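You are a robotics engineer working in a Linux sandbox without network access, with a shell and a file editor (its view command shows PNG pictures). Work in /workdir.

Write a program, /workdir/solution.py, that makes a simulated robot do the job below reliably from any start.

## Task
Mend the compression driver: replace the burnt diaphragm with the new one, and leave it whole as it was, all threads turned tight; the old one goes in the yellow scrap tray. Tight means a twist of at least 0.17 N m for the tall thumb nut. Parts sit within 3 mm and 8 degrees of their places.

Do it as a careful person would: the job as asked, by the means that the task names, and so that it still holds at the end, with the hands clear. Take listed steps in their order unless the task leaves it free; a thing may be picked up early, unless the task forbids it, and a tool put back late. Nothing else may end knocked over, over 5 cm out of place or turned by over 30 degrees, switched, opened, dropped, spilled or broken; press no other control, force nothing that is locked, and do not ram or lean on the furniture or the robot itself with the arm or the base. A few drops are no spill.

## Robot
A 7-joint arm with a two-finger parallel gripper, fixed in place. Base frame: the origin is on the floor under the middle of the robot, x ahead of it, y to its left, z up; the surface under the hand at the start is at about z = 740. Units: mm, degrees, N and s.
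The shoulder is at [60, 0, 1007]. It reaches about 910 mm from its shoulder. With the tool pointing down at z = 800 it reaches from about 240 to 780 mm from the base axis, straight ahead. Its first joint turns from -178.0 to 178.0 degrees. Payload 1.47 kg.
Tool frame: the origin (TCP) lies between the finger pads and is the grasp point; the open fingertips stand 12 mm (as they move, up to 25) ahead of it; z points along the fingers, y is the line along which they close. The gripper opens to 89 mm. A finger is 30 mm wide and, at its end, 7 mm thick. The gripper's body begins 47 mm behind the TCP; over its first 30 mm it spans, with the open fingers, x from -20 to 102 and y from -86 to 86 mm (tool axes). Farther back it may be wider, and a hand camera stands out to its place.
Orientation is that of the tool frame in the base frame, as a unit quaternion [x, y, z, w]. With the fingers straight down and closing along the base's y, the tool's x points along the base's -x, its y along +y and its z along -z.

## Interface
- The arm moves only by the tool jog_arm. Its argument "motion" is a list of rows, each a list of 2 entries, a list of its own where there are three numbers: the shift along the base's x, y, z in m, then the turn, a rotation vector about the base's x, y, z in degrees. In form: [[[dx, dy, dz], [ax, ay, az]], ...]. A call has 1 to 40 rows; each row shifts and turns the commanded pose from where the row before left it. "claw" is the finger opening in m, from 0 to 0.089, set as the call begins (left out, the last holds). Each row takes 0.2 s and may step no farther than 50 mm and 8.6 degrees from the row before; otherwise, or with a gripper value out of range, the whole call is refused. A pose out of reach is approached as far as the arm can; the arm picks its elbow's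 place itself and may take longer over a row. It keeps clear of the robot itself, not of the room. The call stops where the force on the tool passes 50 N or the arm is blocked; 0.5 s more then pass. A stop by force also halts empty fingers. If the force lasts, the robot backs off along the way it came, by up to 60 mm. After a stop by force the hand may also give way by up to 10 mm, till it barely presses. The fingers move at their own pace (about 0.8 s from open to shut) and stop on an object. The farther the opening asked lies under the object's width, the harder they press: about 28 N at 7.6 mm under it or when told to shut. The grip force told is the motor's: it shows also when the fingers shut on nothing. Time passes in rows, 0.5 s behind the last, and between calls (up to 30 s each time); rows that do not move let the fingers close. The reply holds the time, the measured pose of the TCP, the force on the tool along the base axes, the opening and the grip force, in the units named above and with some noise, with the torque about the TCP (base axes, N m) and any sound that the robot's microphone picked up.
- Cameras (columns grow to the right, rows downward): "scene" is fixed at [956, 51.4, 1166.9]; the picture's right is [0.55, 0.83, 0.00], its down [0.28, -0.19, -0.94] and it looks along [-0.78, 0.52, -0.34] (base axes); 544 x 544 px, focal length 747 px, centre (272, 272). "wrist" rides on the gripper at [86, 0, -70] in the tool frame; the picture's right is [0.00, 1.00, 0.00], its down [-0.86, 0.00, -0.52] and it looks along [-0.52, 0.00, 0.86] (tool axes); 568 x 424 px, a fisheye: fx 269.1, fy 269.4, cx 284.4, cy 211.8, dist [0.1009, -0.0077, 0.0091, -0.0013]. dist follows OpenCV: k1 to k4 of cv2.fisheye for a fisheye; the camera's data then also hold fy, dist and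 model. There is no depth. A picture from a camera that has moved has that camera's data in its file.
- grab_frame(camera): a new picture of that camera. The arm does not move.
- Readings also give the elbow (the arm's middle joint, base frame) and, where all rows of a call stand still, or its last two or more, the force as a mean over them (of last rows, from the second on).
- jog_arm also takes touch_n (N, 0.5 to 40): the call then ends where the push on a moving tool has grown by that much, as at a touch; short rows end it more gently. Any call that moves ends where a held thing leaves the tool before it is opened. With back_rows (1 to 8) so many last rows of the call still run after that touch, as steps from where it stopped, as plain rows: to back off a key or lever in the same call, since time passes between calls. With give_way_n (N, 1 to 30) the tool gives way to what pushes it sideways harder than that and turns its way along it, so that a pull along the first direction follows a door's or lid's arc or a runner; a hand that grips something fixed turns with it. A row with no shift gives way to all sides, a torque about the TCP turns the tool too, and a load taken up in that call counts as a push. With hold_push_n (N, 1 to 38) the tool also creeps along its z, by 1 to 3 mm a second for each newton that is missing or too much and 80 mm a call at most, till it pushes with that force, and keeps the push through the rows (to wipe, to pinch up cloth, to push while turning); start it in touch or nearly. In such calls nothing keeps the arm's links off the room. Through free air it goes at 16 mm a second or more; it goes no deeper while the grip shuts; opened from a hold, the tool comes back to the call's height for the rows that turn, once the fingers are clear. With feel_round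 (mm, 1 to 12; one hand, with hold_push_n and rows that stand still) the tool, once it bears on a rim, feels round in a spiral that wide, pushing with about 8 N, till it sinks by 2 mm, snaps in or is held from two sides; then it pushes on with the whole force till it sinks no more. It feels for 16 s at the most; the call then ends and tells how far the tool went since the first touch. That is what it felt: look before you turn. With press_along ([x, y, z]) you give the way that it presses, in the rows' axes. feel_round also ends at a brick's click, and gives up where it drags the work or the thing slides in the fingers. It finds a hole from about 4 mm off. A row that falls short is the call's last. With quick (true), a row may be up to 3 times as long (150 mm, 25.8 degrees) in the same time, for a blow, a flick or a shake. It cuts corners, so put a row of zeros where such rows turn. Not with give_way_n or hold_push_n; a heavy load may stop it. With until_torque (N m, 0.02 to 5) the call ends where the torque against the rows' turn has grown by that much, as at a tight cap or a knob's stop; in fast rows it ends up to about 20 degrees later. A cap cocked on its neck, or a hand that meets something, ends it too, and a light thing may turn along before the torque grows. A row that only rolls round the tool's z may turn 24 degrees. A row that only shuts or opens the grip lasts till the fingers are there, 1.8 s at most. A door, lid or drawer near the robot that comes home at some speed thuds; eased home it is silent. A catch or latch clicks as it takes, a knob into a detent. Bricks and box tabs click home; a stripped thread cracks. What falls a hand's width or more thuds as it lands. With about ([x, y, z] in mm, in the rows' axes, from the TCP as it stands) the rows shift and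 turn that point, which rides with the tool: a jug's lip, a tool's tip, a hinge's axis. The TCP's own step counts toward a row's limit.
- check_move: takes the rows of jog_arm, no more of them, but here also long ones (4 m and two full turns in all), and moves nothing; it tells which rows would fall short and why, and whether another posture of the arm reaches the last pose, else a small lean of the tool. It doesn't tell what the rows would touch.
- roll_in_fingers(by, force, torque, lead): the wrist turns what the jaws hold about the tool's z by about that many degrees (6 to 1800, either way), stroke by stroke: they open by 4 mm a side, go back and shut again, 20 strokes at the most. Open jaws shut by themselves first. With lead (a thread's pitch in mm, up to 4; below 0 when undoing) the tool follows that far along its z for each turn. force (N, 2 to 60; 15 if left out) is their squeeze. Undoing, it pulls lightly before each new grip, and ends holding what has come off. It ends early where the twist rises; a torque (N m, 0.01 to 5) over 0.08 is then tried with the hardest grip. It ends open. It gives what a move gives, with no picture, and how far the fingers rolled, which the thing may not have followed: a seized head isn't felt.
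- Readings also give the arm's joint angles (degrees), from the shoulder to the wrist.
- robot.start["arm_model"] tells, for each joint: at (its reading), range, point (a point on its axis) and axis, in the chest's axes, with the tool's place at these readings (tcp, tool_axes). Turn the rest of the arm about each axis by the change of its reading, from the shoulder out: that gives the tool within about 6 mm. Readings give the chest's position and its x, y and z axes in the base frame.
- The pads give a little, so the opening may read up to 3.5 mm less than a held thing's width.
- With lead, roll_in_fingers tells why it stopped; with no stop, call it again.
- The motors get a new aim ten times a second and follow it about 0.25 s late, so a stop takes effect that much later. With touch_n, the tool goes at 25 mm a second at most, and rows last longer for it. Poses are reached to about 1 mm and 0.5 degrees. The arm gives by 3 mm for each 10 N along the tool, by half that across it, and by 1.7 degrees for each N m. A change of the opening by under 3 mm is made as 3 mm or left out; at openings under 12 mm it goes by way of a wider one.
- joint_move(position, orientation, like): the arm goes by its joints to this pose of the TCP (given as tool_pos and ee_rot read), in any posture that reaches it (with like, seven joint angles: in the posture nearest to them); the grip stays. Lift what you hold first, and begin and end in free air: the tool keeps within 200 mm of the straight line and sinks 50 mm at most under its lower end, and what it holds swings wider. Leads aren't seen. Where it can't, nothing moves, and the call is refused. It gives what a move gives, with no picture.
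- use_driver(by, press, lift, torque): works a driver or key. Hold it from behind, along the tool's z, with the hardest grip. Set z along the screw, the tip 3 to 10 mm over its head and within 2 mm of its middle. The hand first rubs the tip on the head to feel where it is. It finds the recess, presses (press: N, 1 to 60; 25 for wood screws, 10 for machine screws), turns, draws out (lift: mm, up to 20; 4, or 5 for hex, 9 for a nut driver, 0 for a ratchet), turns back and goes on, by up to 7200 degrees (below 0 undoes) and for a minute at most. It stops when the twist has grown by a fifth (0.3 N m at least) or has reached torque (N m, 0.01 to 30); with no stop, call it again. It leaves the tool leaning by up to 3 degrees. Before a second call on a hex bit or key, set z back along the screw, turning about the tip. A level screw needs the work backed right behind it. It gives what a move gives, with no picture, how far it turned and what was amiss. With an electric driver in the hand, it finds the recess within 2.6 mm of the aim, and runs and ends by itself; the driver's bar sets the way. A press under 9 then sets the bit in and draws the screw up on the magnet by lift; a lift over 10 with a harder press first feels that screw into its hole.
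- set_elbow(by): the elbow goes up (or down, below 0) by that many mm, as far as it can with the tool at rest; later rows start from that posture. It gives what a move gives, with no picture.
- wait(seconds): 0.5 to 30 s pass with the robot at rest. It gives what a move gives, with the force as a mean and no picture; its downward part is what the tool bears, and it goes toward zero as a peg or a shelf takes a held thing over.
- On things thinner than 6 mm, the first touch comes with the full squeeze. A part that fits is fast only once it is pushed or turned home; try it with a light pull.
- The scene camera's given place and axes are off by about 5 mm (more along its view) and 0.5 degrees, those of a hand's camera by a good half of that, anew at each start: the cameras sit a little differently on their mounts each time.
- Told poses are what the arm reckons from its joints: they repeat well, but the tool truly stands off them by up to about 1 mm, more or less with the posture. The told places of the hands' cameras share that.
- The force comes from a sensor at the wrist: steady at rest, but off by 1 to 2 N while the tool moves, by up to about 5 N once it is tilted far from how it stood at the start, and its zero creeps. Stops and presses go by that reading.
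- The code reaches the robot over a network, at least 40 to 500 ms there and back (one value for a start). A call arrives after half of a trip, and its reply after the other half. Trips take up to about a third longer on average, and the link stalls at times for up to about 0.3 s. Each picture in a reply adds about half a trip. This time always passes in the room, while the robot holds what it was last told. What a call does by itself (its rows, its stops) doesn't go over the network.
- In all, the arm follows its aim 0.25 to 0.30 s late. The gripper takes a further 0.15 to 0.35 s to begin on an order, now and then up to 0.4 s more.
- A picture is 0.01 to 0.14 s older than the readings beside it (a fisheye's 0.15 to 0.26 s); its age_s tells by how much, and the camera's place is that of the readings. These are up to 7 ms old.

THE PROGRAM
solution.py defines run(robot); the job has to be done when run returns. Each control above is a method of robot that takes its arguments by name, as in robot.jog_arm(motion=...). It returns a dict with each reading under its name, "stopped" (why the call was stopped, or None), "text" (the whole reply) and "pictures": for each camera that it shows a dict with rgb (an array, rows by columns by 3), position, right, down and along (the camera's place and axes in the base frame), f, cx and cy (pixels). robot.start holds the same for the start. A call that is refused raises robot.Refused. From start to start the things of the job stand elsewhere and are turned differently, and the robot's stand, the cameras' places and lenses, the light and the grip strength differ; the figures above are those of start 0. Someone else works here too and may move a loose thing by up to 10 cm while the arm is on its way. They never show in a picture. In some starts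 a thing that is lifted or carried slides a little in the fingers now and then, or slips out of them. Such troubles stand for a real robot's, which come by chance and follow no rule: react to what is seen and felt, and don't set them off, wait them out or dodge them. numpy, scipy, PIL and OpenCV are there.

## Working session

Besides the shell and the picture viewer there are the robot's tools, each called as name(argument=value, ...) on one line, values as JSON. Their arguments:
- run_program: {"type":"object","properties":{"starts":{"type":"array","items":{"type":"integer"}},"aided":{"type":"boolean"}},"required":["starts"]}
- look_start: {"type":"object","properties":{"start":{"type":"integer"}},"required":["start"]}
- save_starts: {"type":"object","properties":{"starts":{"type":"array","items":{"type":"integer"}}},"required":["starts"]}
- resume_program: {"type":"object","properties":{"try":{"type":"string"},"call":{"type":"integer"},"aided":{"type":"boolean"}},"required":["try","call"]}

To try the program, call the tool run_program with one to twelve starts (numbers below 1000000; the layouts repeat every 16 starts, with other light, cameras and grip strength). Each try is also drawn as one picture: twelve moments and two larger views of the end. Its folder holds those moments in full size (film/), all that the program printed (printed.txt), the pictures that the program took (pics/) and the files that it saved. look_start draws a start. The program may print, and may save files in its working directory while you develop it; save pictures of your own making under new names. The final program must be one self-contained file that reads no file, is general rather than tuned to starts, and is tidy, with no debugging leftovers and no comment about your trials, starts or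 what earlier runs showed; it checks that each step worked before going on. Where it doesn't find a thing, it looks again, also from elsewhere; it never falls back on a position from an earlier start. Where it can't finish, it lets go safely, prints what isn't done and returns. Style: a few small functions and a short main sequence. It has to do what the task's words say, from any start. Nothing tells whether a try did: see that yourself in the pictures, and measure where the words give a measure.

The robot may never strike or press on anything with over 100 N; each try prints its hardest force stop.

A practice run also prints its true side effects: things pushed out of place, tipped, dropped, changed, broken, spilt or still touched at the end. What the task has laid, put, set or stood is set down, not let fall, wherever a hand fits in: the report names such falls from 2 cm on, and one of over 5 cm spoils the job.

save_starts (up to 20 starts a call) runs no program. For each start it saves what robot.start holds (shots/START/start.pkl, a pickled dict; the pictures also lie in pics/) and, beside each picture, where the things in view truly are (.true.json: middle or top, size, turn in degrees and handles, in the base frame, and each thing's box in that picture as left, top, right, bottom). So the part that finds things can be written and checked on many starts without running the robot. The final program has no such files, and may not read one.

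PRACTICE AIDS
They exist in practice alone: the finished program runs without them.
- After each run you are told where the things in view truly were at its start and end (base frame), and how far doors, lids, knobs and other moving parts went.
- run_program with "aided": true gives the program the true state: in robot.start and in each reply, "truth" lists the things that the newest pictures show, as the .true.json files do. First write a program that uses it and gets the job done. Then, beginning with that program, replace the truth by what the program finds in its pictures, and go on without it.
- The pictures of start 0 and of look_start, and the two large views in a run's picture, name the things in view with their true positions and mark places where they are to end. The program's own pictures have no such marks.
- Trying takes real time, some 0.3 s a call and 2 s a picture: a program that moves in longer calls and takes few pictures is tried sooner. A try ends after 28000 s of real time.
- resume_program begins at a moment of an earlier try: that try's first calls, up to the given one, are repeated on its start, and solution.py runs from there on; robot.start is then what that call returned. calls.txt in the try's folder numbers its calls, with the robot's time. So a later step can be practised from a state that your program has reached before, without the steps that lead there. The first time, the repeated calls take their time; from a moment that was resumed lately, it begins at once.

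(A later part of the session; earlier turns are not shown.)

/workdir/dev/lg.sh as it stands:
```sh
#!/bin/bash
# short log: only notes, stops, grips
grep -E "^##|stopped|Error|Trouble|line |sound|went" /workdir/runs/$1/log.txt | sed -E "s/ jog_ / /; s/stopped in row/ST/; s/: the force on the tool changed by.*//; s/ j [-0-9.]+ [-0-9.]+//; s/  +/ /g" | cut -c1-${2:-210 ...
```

run_program(starts=[0,1,2,3,5,7,10,12], aided=true)

```text
start 0: the program ran to its end; ended at 1403 s after 740 calls; force stops 0; side effects: none; picture: runs/032_start0/film.png
truly, at the start (base frame, mm): compression driver middle [332.0, 519.0, 773.0], turned -48.0 degrees; new diaphragm middle [144.0, 495.0, 748.0], turned 69.0 degrees; driver cover middle [332.0, 519.0, 809.0], turned -48.0 degrees; tall thumb nut middle [285.0, 521.0, 819.0], turned -48.0 degrees; tall thumb nut middle [329.0, 472.0, 819.0], turned -48.0 degrees; tall thumb nut middle [378.0, 516.0, 819.0], turned -48.0 degrees; tall thumb nut middle [334.0, 566.0, 819.0], turned -48.0 degrees; yellow scrap tray top [505.0, 472.0, 744.0], turned 0.0 degrees; scrap tray middle [505.0, 472.0, 754.0], turned 0.0 degrees; leaflet middle [12.0, 649.0, 873.0], turned 0.0 degrees
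truly, at the end (base frame, mm): compression driver middle [331.0, 519.0, 773.0], turned -48.0 degrees; new diaphragm middle [144.0, 495.0, 748.0], turned 69.0 degrees; driver cover middle [332.0, 519.0, 809.0], turned -48.0 degrees; tall thumb nut middle [-52.0, 404.0, 769.0], turned 9.0 degrees; tall thumb nut middle [3.0, 404.0, 769.0], turned 4.0 degrees; tall thumb nut middle [378.0, 516.0, 819.0], turned 150.0 degrees; tall thumb nut middle [-53.0, 459.0, 769.0], turned 0.0 degrees; yellow scrap tray top [505.0, 472.0, 744.0], turned 0.0 degrees; scrap tray middle [505.0, 472.0, 754.0], turned 0.0 degrees; leaflet middle [12.0, 649.0, 873.0], turned 0.0 degrees
truly, parts that move: way bar (green end pushed in: it drives in; red: o slides from -5 (shut) to 5 (open) mm: 5 at the start, 5 to 5 on the way, 5 at the end; electric cross screwdriver shaft turns from 0 (shut) to 360 (open) degrees: -0 at the start, -0 to -0 on the way, -0 at the end
nut 3 is tight at 0.25 N m
all ok

start 1: the program ran to its end; ended at 1778 s after 879 calls; force stops 0; side effects: none; picture: runs/032_start1/film.png
truly, at the start (base frame, mm): compression driver middle [152.0, 519.0, 773.0], turned 53.0 degrees; new diaphragm middle [-74.0, 483.0, 748.0], turned 60.0 degrees; driver cover middle [152.0, 519.0, 809.0], turned 53.0 degrees; tall thumb nut middle [158.0, 473.0, 819.0], turned 53.0 degrees; tall thumb nut middle [198.0, 526.0, 819.0], turned 53.0 degrees; tall thumb nut middle [145.0, 565.0, 819.0], turned 53.0 degrees; tall thumb nut middle [105.0, 513.0, 819.0], turned 53.0 degrees; yellow scrap tray top [355.0, 572.0, 744.0], turned 0.0 degrees; leaflet middle [-164.0, 737.0, 873.0], turned 2.0 degrees; electric cross screwdriver shaft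 middle [-517.0, 450.0, 795.0], turned to -0.0 degrees (shut 0.0, open 360.0); woofer screw middle [-495.0, 329.0, 756.0], turned 180.0 degrees
truly, at the end (base frame, mm): compression driver middle [152.0, 519.0, 773.0], turned 53.0 degrees; new diaphragm middle [-73.0, 483.0, 748.0], turned 59.0 degrees; driver cover middle [151.0, 519.0, 809.0], turned 53.0 degrees; tall thumb nut middle [198.0, 526.0, 819.0], turned -160.0 degrees; yellow scrap tray top [355.0, 572.0, 744.0], turned 0.0 degrees; scrap tray middle [355.0, 572.0, 754.0], turned 0.0 degrees; leaflet middle [-164.0, 737.0, 873.0], turned 2.0 degrees
truly, parts that move: electric cross screwdriver shaft turns from 0 (shut) to 360 (open) degrees: -0 at the start, -0 to -0 on the way, -0 at the end; way bar (green end pushed in: it drives in; red: o slides from -5 (shut) to 5 (open) mm: 5 at the start, 5 to 5 on the way, 5 at the end
nut 3 is tight at 0.25 N m
all ok

start 2: the program ran to its end; ended at 8674 s after 16995 calls; force stops 0; side effects: none; picture: runs/032_start2/film.png
truly, at the start (base frame, mm): compression driver middle [298.0, 506.0, 773.0], turned -17.0 degrees; new diaphragm middle [148.0, 299.0, 748.0], turned 24.0 degrees; driver cover middle [298.0, 506.0, 809.0], turned -17.0 degrees; tall thumb nut middle [257.0, 484.0, 819.0], turned -17.0 degrees; tall thumb nut middle [320.0, 465.0, 819.0], turned -17.0 degrees; tall thumb nut middle [339.0, 528.0, 819.0], turned -17.0 degrees; tall thumb nut middle [276.0, 547.0, 819.0], turned -17.0 degrees; yellow scrap tray top [455.0, 422.0, 744.0], turned 0.0 degrees; leaflet middle [-67.0, 532.0, 873.0], turned -1.0 degrees
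truly, at the end (base frame, mm): compression driver middle [298.0, 506.0, 773.0], turned -17.0 degrees; new diaphragm middle [148.0, 299.0, 748.0], turned 24.0 degrees; driver cover middle [298.0, 506.0, 809.0], turned -17.0 degrees; tall thumb nut middle [-102.0, 354.0, 769.0], turned 60.0 degrees; tall thumb nut middle [-47.0, 354.0, 769.0], turned 34.0 degrees; tall thumb nut middle [-275.0, 279.0, 752.0], turned -50.0 degrees; tall thumb nut middle [-198.0, 373.0, 761.0], turned 39.0 degrees; yellow scrap tray top [455.0, 422.0, 744.0], turned 0.0 degrees; electric cross screwdriver middle [-417.0, 299.0, 899.0], turned 0.0 degrees; way bar (green end pushed in: it drives in; red: o middle [-417.0, 294.0, 848.0], slid to 5.0 (shut -5.0, open 5.0); cross screwdriver middle [-501.0, 300.0, 841.0], turned 0.0 degrees; woofer screw middle [-395.0, 179.0, 756.0], turned 180.0 degrees; leaflet middle [-67.0, 532.0, 873.0], turned -1.0 degrees; woofer screw middle [-395.0, 143.0, 756.0], turned 180.0 degrees; tool block middle [-460.0, 300.0, 775.0], turned 0.0 degrees; short dowel middle [-445.0, 179.0, 761.0], turned 180.0 degrees
truly, parts that move: way bar (green end pushed in: it drives in; red: o slides from -5 (shut) to 5 (open) mm: 5 at the start, 5 to 5 on the way, 5 at the end; electric cross screwdriver shaft turns from 0 (shut) to 360 (open) degrees: -0 at the start, -0 to -0 on the way, -0 at the end
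15 could not bring the nut to its place

start 3: the program ran to its end; ended at 2231 s after 1216 calls; force stops 0; side effects: none; picture: runs/032_start3/film.png
truly, at the start (base frame, mm): compression driver middle [315.0, -311.0, 773.0], turned -82.0 degrees; new diaphragm middle [381.0, 13.0, 754.0], turned -179.0 degrees; driver cover middle [315.0, -311.0, 809.0], turned -82.0 degrees; tall thumb nut middle [278.0, -283.0, 819.0], turned -82.0 degrees; tall thumb nut middle [287.0, -348.0, 819.0], turned -82.0 degrees; tall thumb nut middle [353.0, -339.0, 819.0], turned -82.0 degrees; tall thumb nut middle [343.0, -274.0, 819.0], turned -82.0 degrees; yellow scrap tray top [511.0, -261.0, 744.0], turned 176.0 degrees
truly, at the end (base frame, mm): compression driver middle [315.0, -311.0, 773.0], turned -82.0 degrees; new diaphragm middle [381.0, 13.0, 754.0], turned -179.0 degrees; driver cover middle [315.0, -311.0, 809.0], turned -82.0 degrees; tall thumb nut middle [304.0, 103.0, 769.0], turned -36.0 degrees; tall thumb nut middle [287.0, -348.0, 819.0], turned 146.0 degrees; tall thumb nut middle [360.0, 48.0, 769.0], turned -20.0 degrees; tall thumb nut middle [359.0, 103.0, 769.0], turned -38.0 degrees; yellow scrap tray top [511.0, -261.0, 744.0], turned 176.0 degrees; scrap tray middle [511.0, -261.0, 754.0], turned 176.0 degrees; nylon clamp washer middle [285.0, -775.0, 744.0], turned 90.0 degrees
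truly, parts that move: electric cross screwdriver shaft turns from 0 (shut) to 360 (open) degrees: -0 at the start, -0 to -0 on the way, -0 at the end; way bar (green end pushed in: it drives in; red: o slides from -5 (shut) to 5 (open) mm: 5 at the start, 5 to 5 on the way, 5 at the end
nut 3 is tight at 0.25 N m
all ok

start 5: the program ran to its end; ended at 2226 s after 1173 calls; force stops 0; side effects: sp tools power was pushed out of place; picture: runs/032_start5/film.png
truly, at the start (base frame, mm): compression driver middle [213.0, 492.0, 773.0], turned -8.0 degrees; new diaphragm middle [29.0, 507.0, 755.0], turned -130.0 degrees; driver cover middle [213.0, 492.0, 809.0], turned -8.0 degrees; tall thumb nut middle [176.0, 464.0, 819.0], turned -8.0 degrees; tall thumb nut middle [241.0, 455.0, 819.0], turned -8.0 degrees; tall thumb nut middle [251.0, 520.0, 819.0], turned -8.0 degrees; tall thumb nut middle [185.0, 529.0, 819.0], turned -8.0 degrees; yellow scrap tray top [340.0, 649.0, 744.0], turned 82.0 degrees; scrap tray middle [340.0, 649.0, 754.0], turned 82.0 degrees
truly, at the end (base frame, mm): compression driver middle [226.0, 492.0, 773.0], turned -4.0 degrees; new diaphragm middle [29.0, 507.0, 755.0], turned -130.0 degrees; driver cover middle [226.0, 492.0, 809.0], turned -3.0 degrees; tall thumb nut middle [-102.0, 559.0, 769.0], turned -117.0 degrees; tall thumb nut middle [-102.0, 505.0, 769.0], turned 169.0 degrees; tall thumb nut middle [261.0, 523.0, 819.0], turned -35.0 degrees; tall thumb nut middle [-48.0, 559.0, 769.0], turned -16.0 degrees; yellow scrap tray top [340.0, 649.0, 744.0], turned 82.0 degrees; scrap tray middle [340.0, 649.0, 754.0], turned 82.0 degrees; leaflet middle [-19.0, 720.0, 873.0],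 turned 2.0 degrees
truly, parts that move: electric cross screwdriver shaft turns from 0 (shut) to 360 (open) degrees: -0 at the start, -74.7 to 0.2 on the way, -74.7 at the end; way bar (green end pushed in: it drives in; red: o slides from -5 (shut) to 5 (open) mm: 5 at the start, 5 to 5 on the way, 5 at the end
the nut slipped from the fingers
the nut slipped from the fingers
nut 3 is tight at 0.26 N m
all ok

start 7: the program ran to its end; ended at 1288 s after 629 calls; force stops 0; side effects: none; picture: runs/032_start7/film.png
truly, at the start (base frame, mm): compression driver middle [220.0, 564.0, 773.0], turned -18.0 degrees; new diaphragm middle [-55.0, 374.0, 753.0], turned 0.0 degrees; driver cover middle [220.0, 564.0, 809.0], turned -18.0 degrees; tall thumb nut middle [178.0, 543.0, 819.0], turned -18.0 degrees; tall thumb nut middle [241.0, 522.0, 819.0], turned -18.0 degrees; tall thumb nut middle [261.0, 585.0, 819.0], turned -18.0 degrees; tall thumb nut middle [199.0, 606.0, 819.0], turned -18.0 degrees; yellow scrap tray top [405.0, 472.0, 744.0], turned 0.0 degrees; scrap tray middle [405.0, 472.0, 754.0], turned 0.0 degrees
truly, at the end (base frame, mm): compression driver middle [219.0, 564.0, 773.0], turned -18.0 degrees; new diaphragm middle [-55.0, 374.0, 753.0], turned 0.0 degrees; driver cover middle [219.0, 564.0, 809.0], turned -18.0 degrees; tall thumb nut middle [-152.0, 404.0, 769.0], turned 28.0 degrees; tall thumb nut middle [-98.0, 404.0, 769.0], turned 36.0 degrees; tall thumb nut middle [261.0, 585.0, 819.0], turned 100.0 degrees; tall thumb nut middle [-152.0, 459.0, 769.0], turned 27.0 degrees; yellow scrap tray top [405.0, 472.0, 744.0], turned 0.0 degrees; scrap tray middle [405.0, 472.0, 754.0], turned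 0.0 degrees; leaflet middle [-119.0, 590.0, 873.0], turned 0.0 degrees
truly, parts that move: way bar (green end pushed in: it drives in; red: o slides from -5 (shut) to 5 (open) mm: 5 at the start, 5 to 5 on the way, 5 at the end; electric cross screwdriver shaft turns from 0 (shut) to 360 (open) degrees: -0 at the start, -0 to -0 on the way, -0 at the end
nut 3 is tight at 0.27 N m
all ok

start 10: the program ran to its end; ended at 2176 s after 1102 calls; force stops 0; side effects: none; picture: runs/032_start10/film.png
truly, at the start (base frame, mm): compression driver middle [376.0, 569.0, 773.0], turned -11.0 degrees; new diaphragm middle [174.0, 297.0, 748.0], turned -142.0 degrees; driver cover middle [376.0, 569.0, 809.0], turned -11.0 degrees; tall thumb nut middle [337.0, 544.0, 819.0], turned -11.0 degrees; tall thumb nut middle [402.0, 531.0, 819.0], turned -11.0 degrees; tall thumb nut middle [415.0, 595.0, 819.0], turned -11.0 degrees; tall thumb nut middle [350.0, 608.0, 819.0], turned -11.0 degrees; yellow scrap tray top [505.0, 422.0, 744.0], turned 0.0 degrees; scrap tray middle [505.0, 422.0, 754.0], turned 0.0 degrees
truly, at the end (base frame, mm): compression driver middle [378.0, 568.0, 773.0], turned -10.0 degrees; new diaphragm middle [174.0, 297.0, 748.0], turned -142.0 degrees; driver cover middle [379.0, 568.0, 809.0], turned -10.0 degrees; tall thumb nut middle [-53.0, 355.0, 769.0], turned 57.0 degrees; tall thumb nut middle [3.0, 355.0, 769.0], turned -13.0 degrees; tall thumb nut middle [417.0, 595.0, 819.0], turned 57.0 degrees; tall thumb nut middle [-53.0, 410.0, 769.0], turned 77.0 degrees; yellow scrap tray top [505.0, 422.0, 744.0], turned 0.0 degrees; scrap tray middle [505.0, 422.0, 754.0], turned 0.0 degrees;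 leaflet middle [-20.0, 582.0, 873.0], turned 4.0 degrees
truly, parts that move: electric cross screwdriver shaft turns from 0 (shut) to 360 (open) degrees: -0 at the start, -0 to -0 on the way, -0 at the end; way bar (green end pushed in: it drives in; red: o slides from -5 (shut) to 5 (open) mm: 5 at the start, 5 to 5 on the way, 5 at the end
nut 3 is tight at 0.26 N m
all ok

start 12: the program ran to its end; ended at 1939 s after 1052 calls; force stops 0; side effects: none; picture: runs/032_start12/film.png
truly, at the start (base frame, mm): compression driver middle [233.0, 604.0, 773.0], turned 18.0 degrees; new diaphragm middle [124.0, 466.0, 748.0], turned 180.0 degrees; driver cover middle [233.0, 604.0, 809.0], turned 18.0 degrees; tall thumb nut middle [212.0, 563.0, 819.0], turned 18.0 degrees; tall thumb nut middle [275.0, 583.0, 819.0], turned 18.0 degrees; tall thumb nut middle [255.0, 646.0, 819.0], turned 18.0 degrees; tall thumb nut middle [192.0, 626.0, 819.0], turned 18.0 degrees; yellow scrap tray top [405.0, 472.0, 744.0], turned 0.0 degrees; leaflet middle [-85.0, 622.0, 873.0], turned 0.0 degrees; electric cross screwdriver middle [-467.0, 349.0, 899.0], turned 0.0 degrees; way bar (green end pushed in: it drives in; red: o middle [-467.0, 344.0, 848.0], slid to 5.0 (shut -5.0, open 5.0)
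truly, at the end (base frame, mm): compression driver middle [233.0, 604.0, 773.0], turned 18.0 degrees; new diaphragm middle [124.0, 466.0, 748.0], turned 180.0 degrees; driver cover middle [233.0, 604.0, 809.0], turned 18.0 degrees; tall thumb nut middle [-153.0, 405.0, 769.0], turned 46.0 degrees; tall thumb nut middle [-97.0, 405.0, 769.0], turned 55.0 degrees; tall thumb nut middle [255.0, 646.0, 819.0], turned -39.0 degrees; tall thumb nut middle [-153.0, 459.0, 769.0], turned 69.0 degrees; yellow scrap tray top [405.0, 472.0, 744.0], turned 0.0 degrees; scrap tray middle [405.0, 472.0, 754.0], turned 0.0 degrees; leaflet middle [-85.0, 622.0, 873.0], turned 0.0 degrees
truly, parts that move: way bar (green end pushed in: it drives in; red: o slides from -5 (shut) to 5 (open) mm: 5 at the start, 5 to 5 on the way, 5 at the end; electric cross screwdriver shaft turns from 0 (shut) to 360 (open) degrees: -0 at the start, -0 to -0 on the way, -0 at the end
nut 3 is tight at 0.28 N m
all ok
```

```bash
cd /workdir && dev/lg.sh 032_start5 190 | grep -v "## route" | sed -n '/step 14/,$p' | head -120
```

```text
## ===== step 14 nut 1 parking_pin 639.7
## locate nut 1 last [-95.59 517.27 760.64] fit [-94.17 515.12 758.4 -0. 0. 110.21] 0.11
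## locate nut 1 last [-95.59 517.27 760.64] fit [-74.22 529.77 757.79 -0.52 -88.99 -0. ] 0.43
## free [-170.22 445.77 740.2 ] 60.0
## stand_up [-74.22 529.77 757.79 -0.52 -88.99 -0. ] -1.58
## stand_up [-74.22 529.77 757.79 -0.52 -88.99 -0. ] -1.55
## free [-186.72 475.13 740.2 ] 62.54
## locate nut 2 last [-102.72 505.13 748.16] fit [-102.37 505.4 748.03 0. -0. 109.95] 0.75
## grab nut 2 [-102.37 505.4 803.03 0. -0. 112.81] 1.35
## hold nut 2 [ 0.41 -0.31 -55.37 -0. 0. -2.89] -> [ 0.47 -0.27 -54.3 0.03 0.17 -2.89] 0.84
## square [ 0.58 -0.27 -54.28 0. 0. -2.89] 0.84
322 710.1 [0.0, 0.0, -10.0] 0 {'touch_n': 3.0} -> [-187.3, 474.9, 795.3] 112.8 F [-0.7, -0.3, -0.5] M [0.06, -0.11, -0.01] g 24.4 28.3 ST 4
## approach nut 2 [-0.56 0.41 0.82]
## locate nut 2 last [-187.27 475.54 741.02] fit [-186.92 474.9 740.03 0. -0. 109.96] 0.8
## locate nut 1 last [-74.22 529.77 757.79] fit [-74.22 529.77 757.79 -0.52 -88.99 -0. ] 0
## locate nut 1 last [-74.22 529.77 757.79] fit [-74.57 529.42 761.57 0.54 -90.29 0. ] 0.43
## free [-188.57 553.42 740.2 ] 62.66
## stand_up [-74.57 529.42 761.57 0.54 -90.29 0. ] 0.44
## grab nut 1 [-120.31 529.15 779.75 0.27 -45.14 0.34] 0.44
354 773.5 [-84.6, 18.0, 1.5] 147 -> [-186.3, 542.5, 803.7] 148.3 F [-0.8, -0.1, -0.6] M [0.04, -0.14, -0.01] g 12.3 0.1 ST 24: the held thing left the tool; the commanded pose is 
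## locate nut 1 last [-170.16 559.22 752.7 ] fit [-167.48 557.36 754.3 -0. -0. 168.23] 0.13
## locate nut 1 last [-170.16 559.22 752.7 ] fit [-153.6 575.05 746.5 77.95 -1.93 0. ] 0.59
## free [-189.6 557.05 740.2 ] 63.8
## stand_up [-153.6 575.05 746.5 77.95 -1.93 0. ] 0.48
## grab nut 1 [-154.66 532.14 773.29 38.97 -0.97 88.58] 0.48
## hold nut 1 [ 16.6 -0.06 -47.15 0.16 -38.98 -88.07] -> [ 15.56 0. -45.65 0.22 -40.98 -88.08] 0.16
384 828.9 [0.0, 0.0, -10.0] 0 {'touch_n': 3.0} -> [-205.2, 551.5, 786.1] -160.5 F [-1.0, -0.2, -0.5] M [0.05, -0.19, -0.02] g 24.0 28.0 ST 5
## approach nut 1 [ 0.07 0.36 -3.19]
## locate nut 1 last [-189.66 557.46 738.97] fit [-189.18 557.83 739.86 -0. 0. 111.66] 0.73
## grab nut 1 [-189.18 557.83 794.86 -0. 0. 9.07] 1.35
## hold nut 1 [ -0.6 -0.1 -56.14 -0.11 0.12 102.95] -> [ -0.91 0.13 -55.39 -0.51 0.49 102.95] 0.97
## square [ -0.51 0.43 -55.32 -0. 0. 102.95] 0.99
410 869.3 [0.0, 0.0, -22.0] 0 {'touch_n': 3.0} -> [-102.2, 559.5, 804.0] 11.9 F [-1.2, -0.1, -0.1] M [0.03, -0.19, 0.0] g 24.9 28.1 ST 10
## approach nut 1 [-0.29 -0.14 0.28]
## locate nut 1 last [-102.8 559.92 748.68] fit [-103.08 560.08 748.18 0. -0. 114.88] 0.83
## ===== step 15 nut 2 parking_pin 885.3
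## locate nut 2 last [-186.92 474.9 740.03] fit [-187.25 475.11 740.21 -0. 0. 109.96] 0.75
## grab nut 2 [-187.25 475.11 795.21 -0. 0. 7.49] 1.35
## hold nut 2 [ -0.28 -0.19 -54.29 -0.21 0.24 102.62] -> [ -0.46 0.06 -54.23 -0.53 0.62 102.62] 0.94
## square [ -0.14 0.32 -54.28 -0. 0. 102.62] 0.96
444 921.4 [0.0, 0.0, -22.0] 0 {'touch_n': 3.0} -> [-102.3, 504.4, 802.6] 12.2 F [-1.1, -0.1, -0.3] M [0.01, -0.18, -0.01] g 24.9 28.0 ST 10
## approach nut 2 [-0.14 -0.25 -0.08]
## locate nut 2 last [-102.54 505.01 748.32] fit [-102.39 504.81 748.46 0. 0. 114.79] 0.83
## locate nut 3 last [-48.18 505.25 748.17] fit [-48.22 505.15 748.3 -0. 0. 104.96] 0.74
## grab nut 3 [-48.22 505.15 803.3 -0. 0. -7.91] 1.35
## DROP nut 3 [-107.3 501.7 859.3]
## ===== step 16 nut 3 parking_pin 966.3
## locate nut 3 last [-79.43 541.26 760.64] fit [-80.99 541.46 755.65 0. 0. 104.96] 0.21
## locate nut 3 last [-79.43 541.26 760.64] fit [-106.27 516.46 754.1 -41.29 63.27 0. ] 0.61
## free [-190.27 516.46 740.2 ] 64.41
## stand_up [-106.27 516.46 754.1 -41.29 63.27 0. ] -1.16
## stand_up [-106.27 516.46 754.1 -41.29 63.27 0. ] -1.04
## free [-193.08 560.08 740.2 ] 63.54
## locate nut 1 last [-103.08 560.08 748.18] fit [-102.98 560.17 748.49 -0. 0. 114.88] 0.8
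## grab nut 1 [-102.98 560.17 803.49 -0. 0. 1.22] 1.35
## hold nut 1 [ 0.12 0.18 -55.31 0.11 -0. 114.08] -> [ 0.46 0.29 -55.16 0.07 0.12 114.08] 0.85
## square [ 0.58 0.27 -55.13 0. 0. 114.08] 0.87
514 1032.5 [0.0, 0.0, -10.0] 0 {'touch_n': 3.0} -> [-193.7, 559.1, 795.7] 5.6 F [-1.0, -0.1, -0.3] M [-0.01, -0.17, 0.0] g 24.9 27.9 ST 4
## approach nut 1 [-0.07 -0.66 0.37]
## locate nut 1 last [-193.25 559.31 740.57] fit [-193.73 559.67 740.46 0. 0. 119.7 ] 0.79
## free [-186.39 468.81 740.2 ] 63.85
## locate nut 2 last [-102.39 504.81 748.46] fit [-102.54 504.34 748.16 -0. 0. 114.79] 0.76
## grab nut 2 [-102.54 504.34 803.16 -0. 0. -2.14] 1.34
## hold nut 2 [ -0. -0.97 -54.73 -0.11 -0. 117.31] -> [ 0.05 -0.55 -54.21 -1.24 0.02 117.32] 0.9
## square [ 0.07 0.2 -54.17 -0. -0. 117.31] 0.87
550 1085.2 [0.0, 0.0, -10.0] 0 {'touch_n': 3.0} -> [-186.2, 468.4, 794.7] 2.5 F [-1.2, 0.2, -0.5] M [0.0, -0.18, 0.0] g 24.4 28.3 ST 4
## approach nut 2 [ 0.25 -0.21 0.33]
## locate nut 2 last [-186.15 468.82 740.53] fit [-186.13 468.5 740.24 0. 0. 119.83] 0.79
## free [-251.92 511.57 740.2 ] 63.0
## locate nut 4 last [-47.92 559.57 748.16] fit [-48.19 559.43 747.88 -0. 0. 104.86] 0.73
## grab nut 4 [-48.19 559.43 802.88 -0. 0. -9.05] 1.34
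## hold nut 4 [ -0.37 -0.35 -54.82 -0.24 0.1 114.15] -> [ 0.19 -0.12 -54.49 -0.49 0.07 114.15] 0.9
## square [ 0.27 0.2 -54.45 -0. 0. 114.15] 0.87
591 1146.0 [0.0, 0.0, -10.0] 0 {'touch_n': 3.0} -> [-251.5, 511.3, 794.8] -4.7 F [-1.0, -0.3, -0.2] M [0.04, -0.2, 0.0] g 24.9 28.1 ST 5
## approach nut 4 [ 0.71 -0.09 0.15]
## locate nut 4 last [-251.2 511.8 740.35] fit [-251.36 512.29 740.11 0. 0. 109.45] 0.8
## locate nut 3 last [-106.27 516.46 754.1 ] fit [-106.27 516.46 754.1 -41.29 63.27 0. ] 0
## locate nut 3 last [-106.27 516.46 754.1 ] fit [-106.27 517.1 754.2 -39.91 64.11 -0. ] 0.53
## free [-298.27 457.1 740.2 ] 59.93
## stand_up [-106.27 517.1 754.2 -39.91 64.11 -0. ] 0.96
## grab nut 3 [-70.47 539.38 782.64 -19.95 32.06 31.9 ] 0.96
## hold nut 3 [-15.19 -0.28 -47.27 -0.49 37.8 -31.56] -> [-14.93 -0.25 -48.62 -0.62 39.6 -32.07] 0.27
629 1219.6 [0.0, 0.0, -10.0] 0 {'touch_n': 3.0} -> [-289.5, 442.5, 787.7] 119.2 F [-1.6, 0.2, -0.7] M [0.08, -0.18, -0.13] g 24.4 27.6 ST 5
## approach nut 3 [ 0.16 0.03 -1.16]
## locate nut 3 last [-298.32 457.22 741.11] fit [-299.33 457.55 740.25 0. -0. 88.09] 0.74
## grab nut 3 [-299.33 457.55 795.25 0. -0. 133.14] 1.34
## hold nut 3 [ -0.04 -0.34 -54.95 -0.05 0.11 -44.88] -> [ -0.25 -0.31 -54.51 -0.05 0.44 -44.88] 0.79
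## square [ -0.07 -0.27 -54.59 -0. 0. -44.88] 0.75
658 1271.2 [0.0, 0.0, -22.0] 0 {'touch_n': 3.0} -> [-47.4, 505.0, 803.1] 104.8 F [-1.5, 0.0, -0.8] M [0.01, -0.23, -0.02] g 24.9 28.2 ST 10
## approach nut 3 [ 0.23 -0.08 0.11]
## locate nut 3 last [-47.34 504.89 748.51] fit [-47.53 504.82 748.39 -0. 0. 59.91] 0.79
## ===== step 17 nut 1 parking_pin 1289.9
## locate nut 1 last [-193.73 559.67 740.46] fit [-193.53 559.6 740.3 0. -0. 119.7 ] 0.78
## grab nut 1 [-193.53 559.6 795.3 0. -0. 119.37] 1.35
## hold nut 1 [ 0.13 0.26 -55.21 -0.21 0.14 0.37] -> [ 0.45 0.08 -55.03 0.11 0.43 0.37] 0.79
## square [ 0.62 0.01 -55.08 -0. 0. 0.37] 0.79
692 1329.3 [0.0, 0.0, -22.0] 0 {'touch_n': 3.0} -> [-102.1, 559.5, 803.6] 109.5 F [-1.2, 0.0, -0.4] M [-0.02, -0.21, 0.0] g 24.0 28.0 ST 10
## approach nut 1 [0.19 0.13 0.12]
## locate nut 1 last [-102.49 560.21 748.52] fit [-102.37 559.65 748.1 0. 0. 109.91] 0.78
## ===== step 18 nut 2 parking_pin 1348.1
## locate nut 2 last [-186.13 468.5 740.24] fit [-185.86 468.45 740.38 0. -0. 119.84] 0.81
## grab nut 2 [-185.86 468.45 795.38 0. -0. 122.69] 1.34
## hold nut 2 [ -0.12 -0.08 -54.52 -0.31 0.09 -2.93] -> [ -0. -0.09 -54.38 -0.34 0.26 -2.93] 0.76
## square [ 0.15 0.06 -54.34 -0. 0. -2.93] 0.76
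729 1392.3 [0.0, 0.0, -22.0] 0 {'touch_n': 3.0} -> [-102.6, 504.7, 802.8] 107.8 F [-1.5, -0.6, -0.7] M [0.08, -0.25, -0.01] g 24.4 28.2 ST 10
## approach nut 2 [-0.34 -0.11 0.06]
## locate nut 2 last [-103.03 504.93 748.47] fit [-102.69 504.51 748.02 -0. 0. 104.89] 0.76
## ===== step 19 nut 4 parking_pin 1411.6
## locate nut 4 last [-251.36 512.29 740.11] fit [-251.37 512. 740.31 0. 0. 109.45] 0.79
## grab nut 4 [-251.37 512. 795.31 0. 0. 126.31] 1.34
## hold nut 4 [ 0.22 -0.63 -54.39 -0.15 0.05 -16.8 ] -> [ 0.27 -0.37 -54.25 -0.35 0.48 -16.8 ] 0.72
## square [ 0.51 -0.14 -54.29 -0. 0. -16.8 ] 0.76
763 1453.2 [0.0, 0.0, -22.0] 0 {'touch_n': 3.0} -> [-47.9, 559.6, 802.8] 101.6 F [-1.0, 0.3, -0.7] M [0.05, -0.27, -0.01] g 24.9 27.7 ST 10
## approach nut 4 [-0.38 0.04 0.11]
## locate nut 4 last [-48.1 560.18 748.51] fit [-48.27 559.96 748.39 -0. 0. 84.81] 0.8
## locate nut 2 last [-102.69 504.51 748.02] fit [-102.56 504.4 748.58 0. -0. 104.89] 0.82
## grab nut 2 [-102.56 504.4 803.58 0. -0. 112.86] 1.35
## DROP nut 2 [-74.5 528. 857.6]
## ===== step 20 nut 2 parking_pin 1505.8
## locate nut 2 last [-28.26 512.3 760.64] fit [-29.12 513.69 756.86 -0. -0. 104.89] 0.14
```

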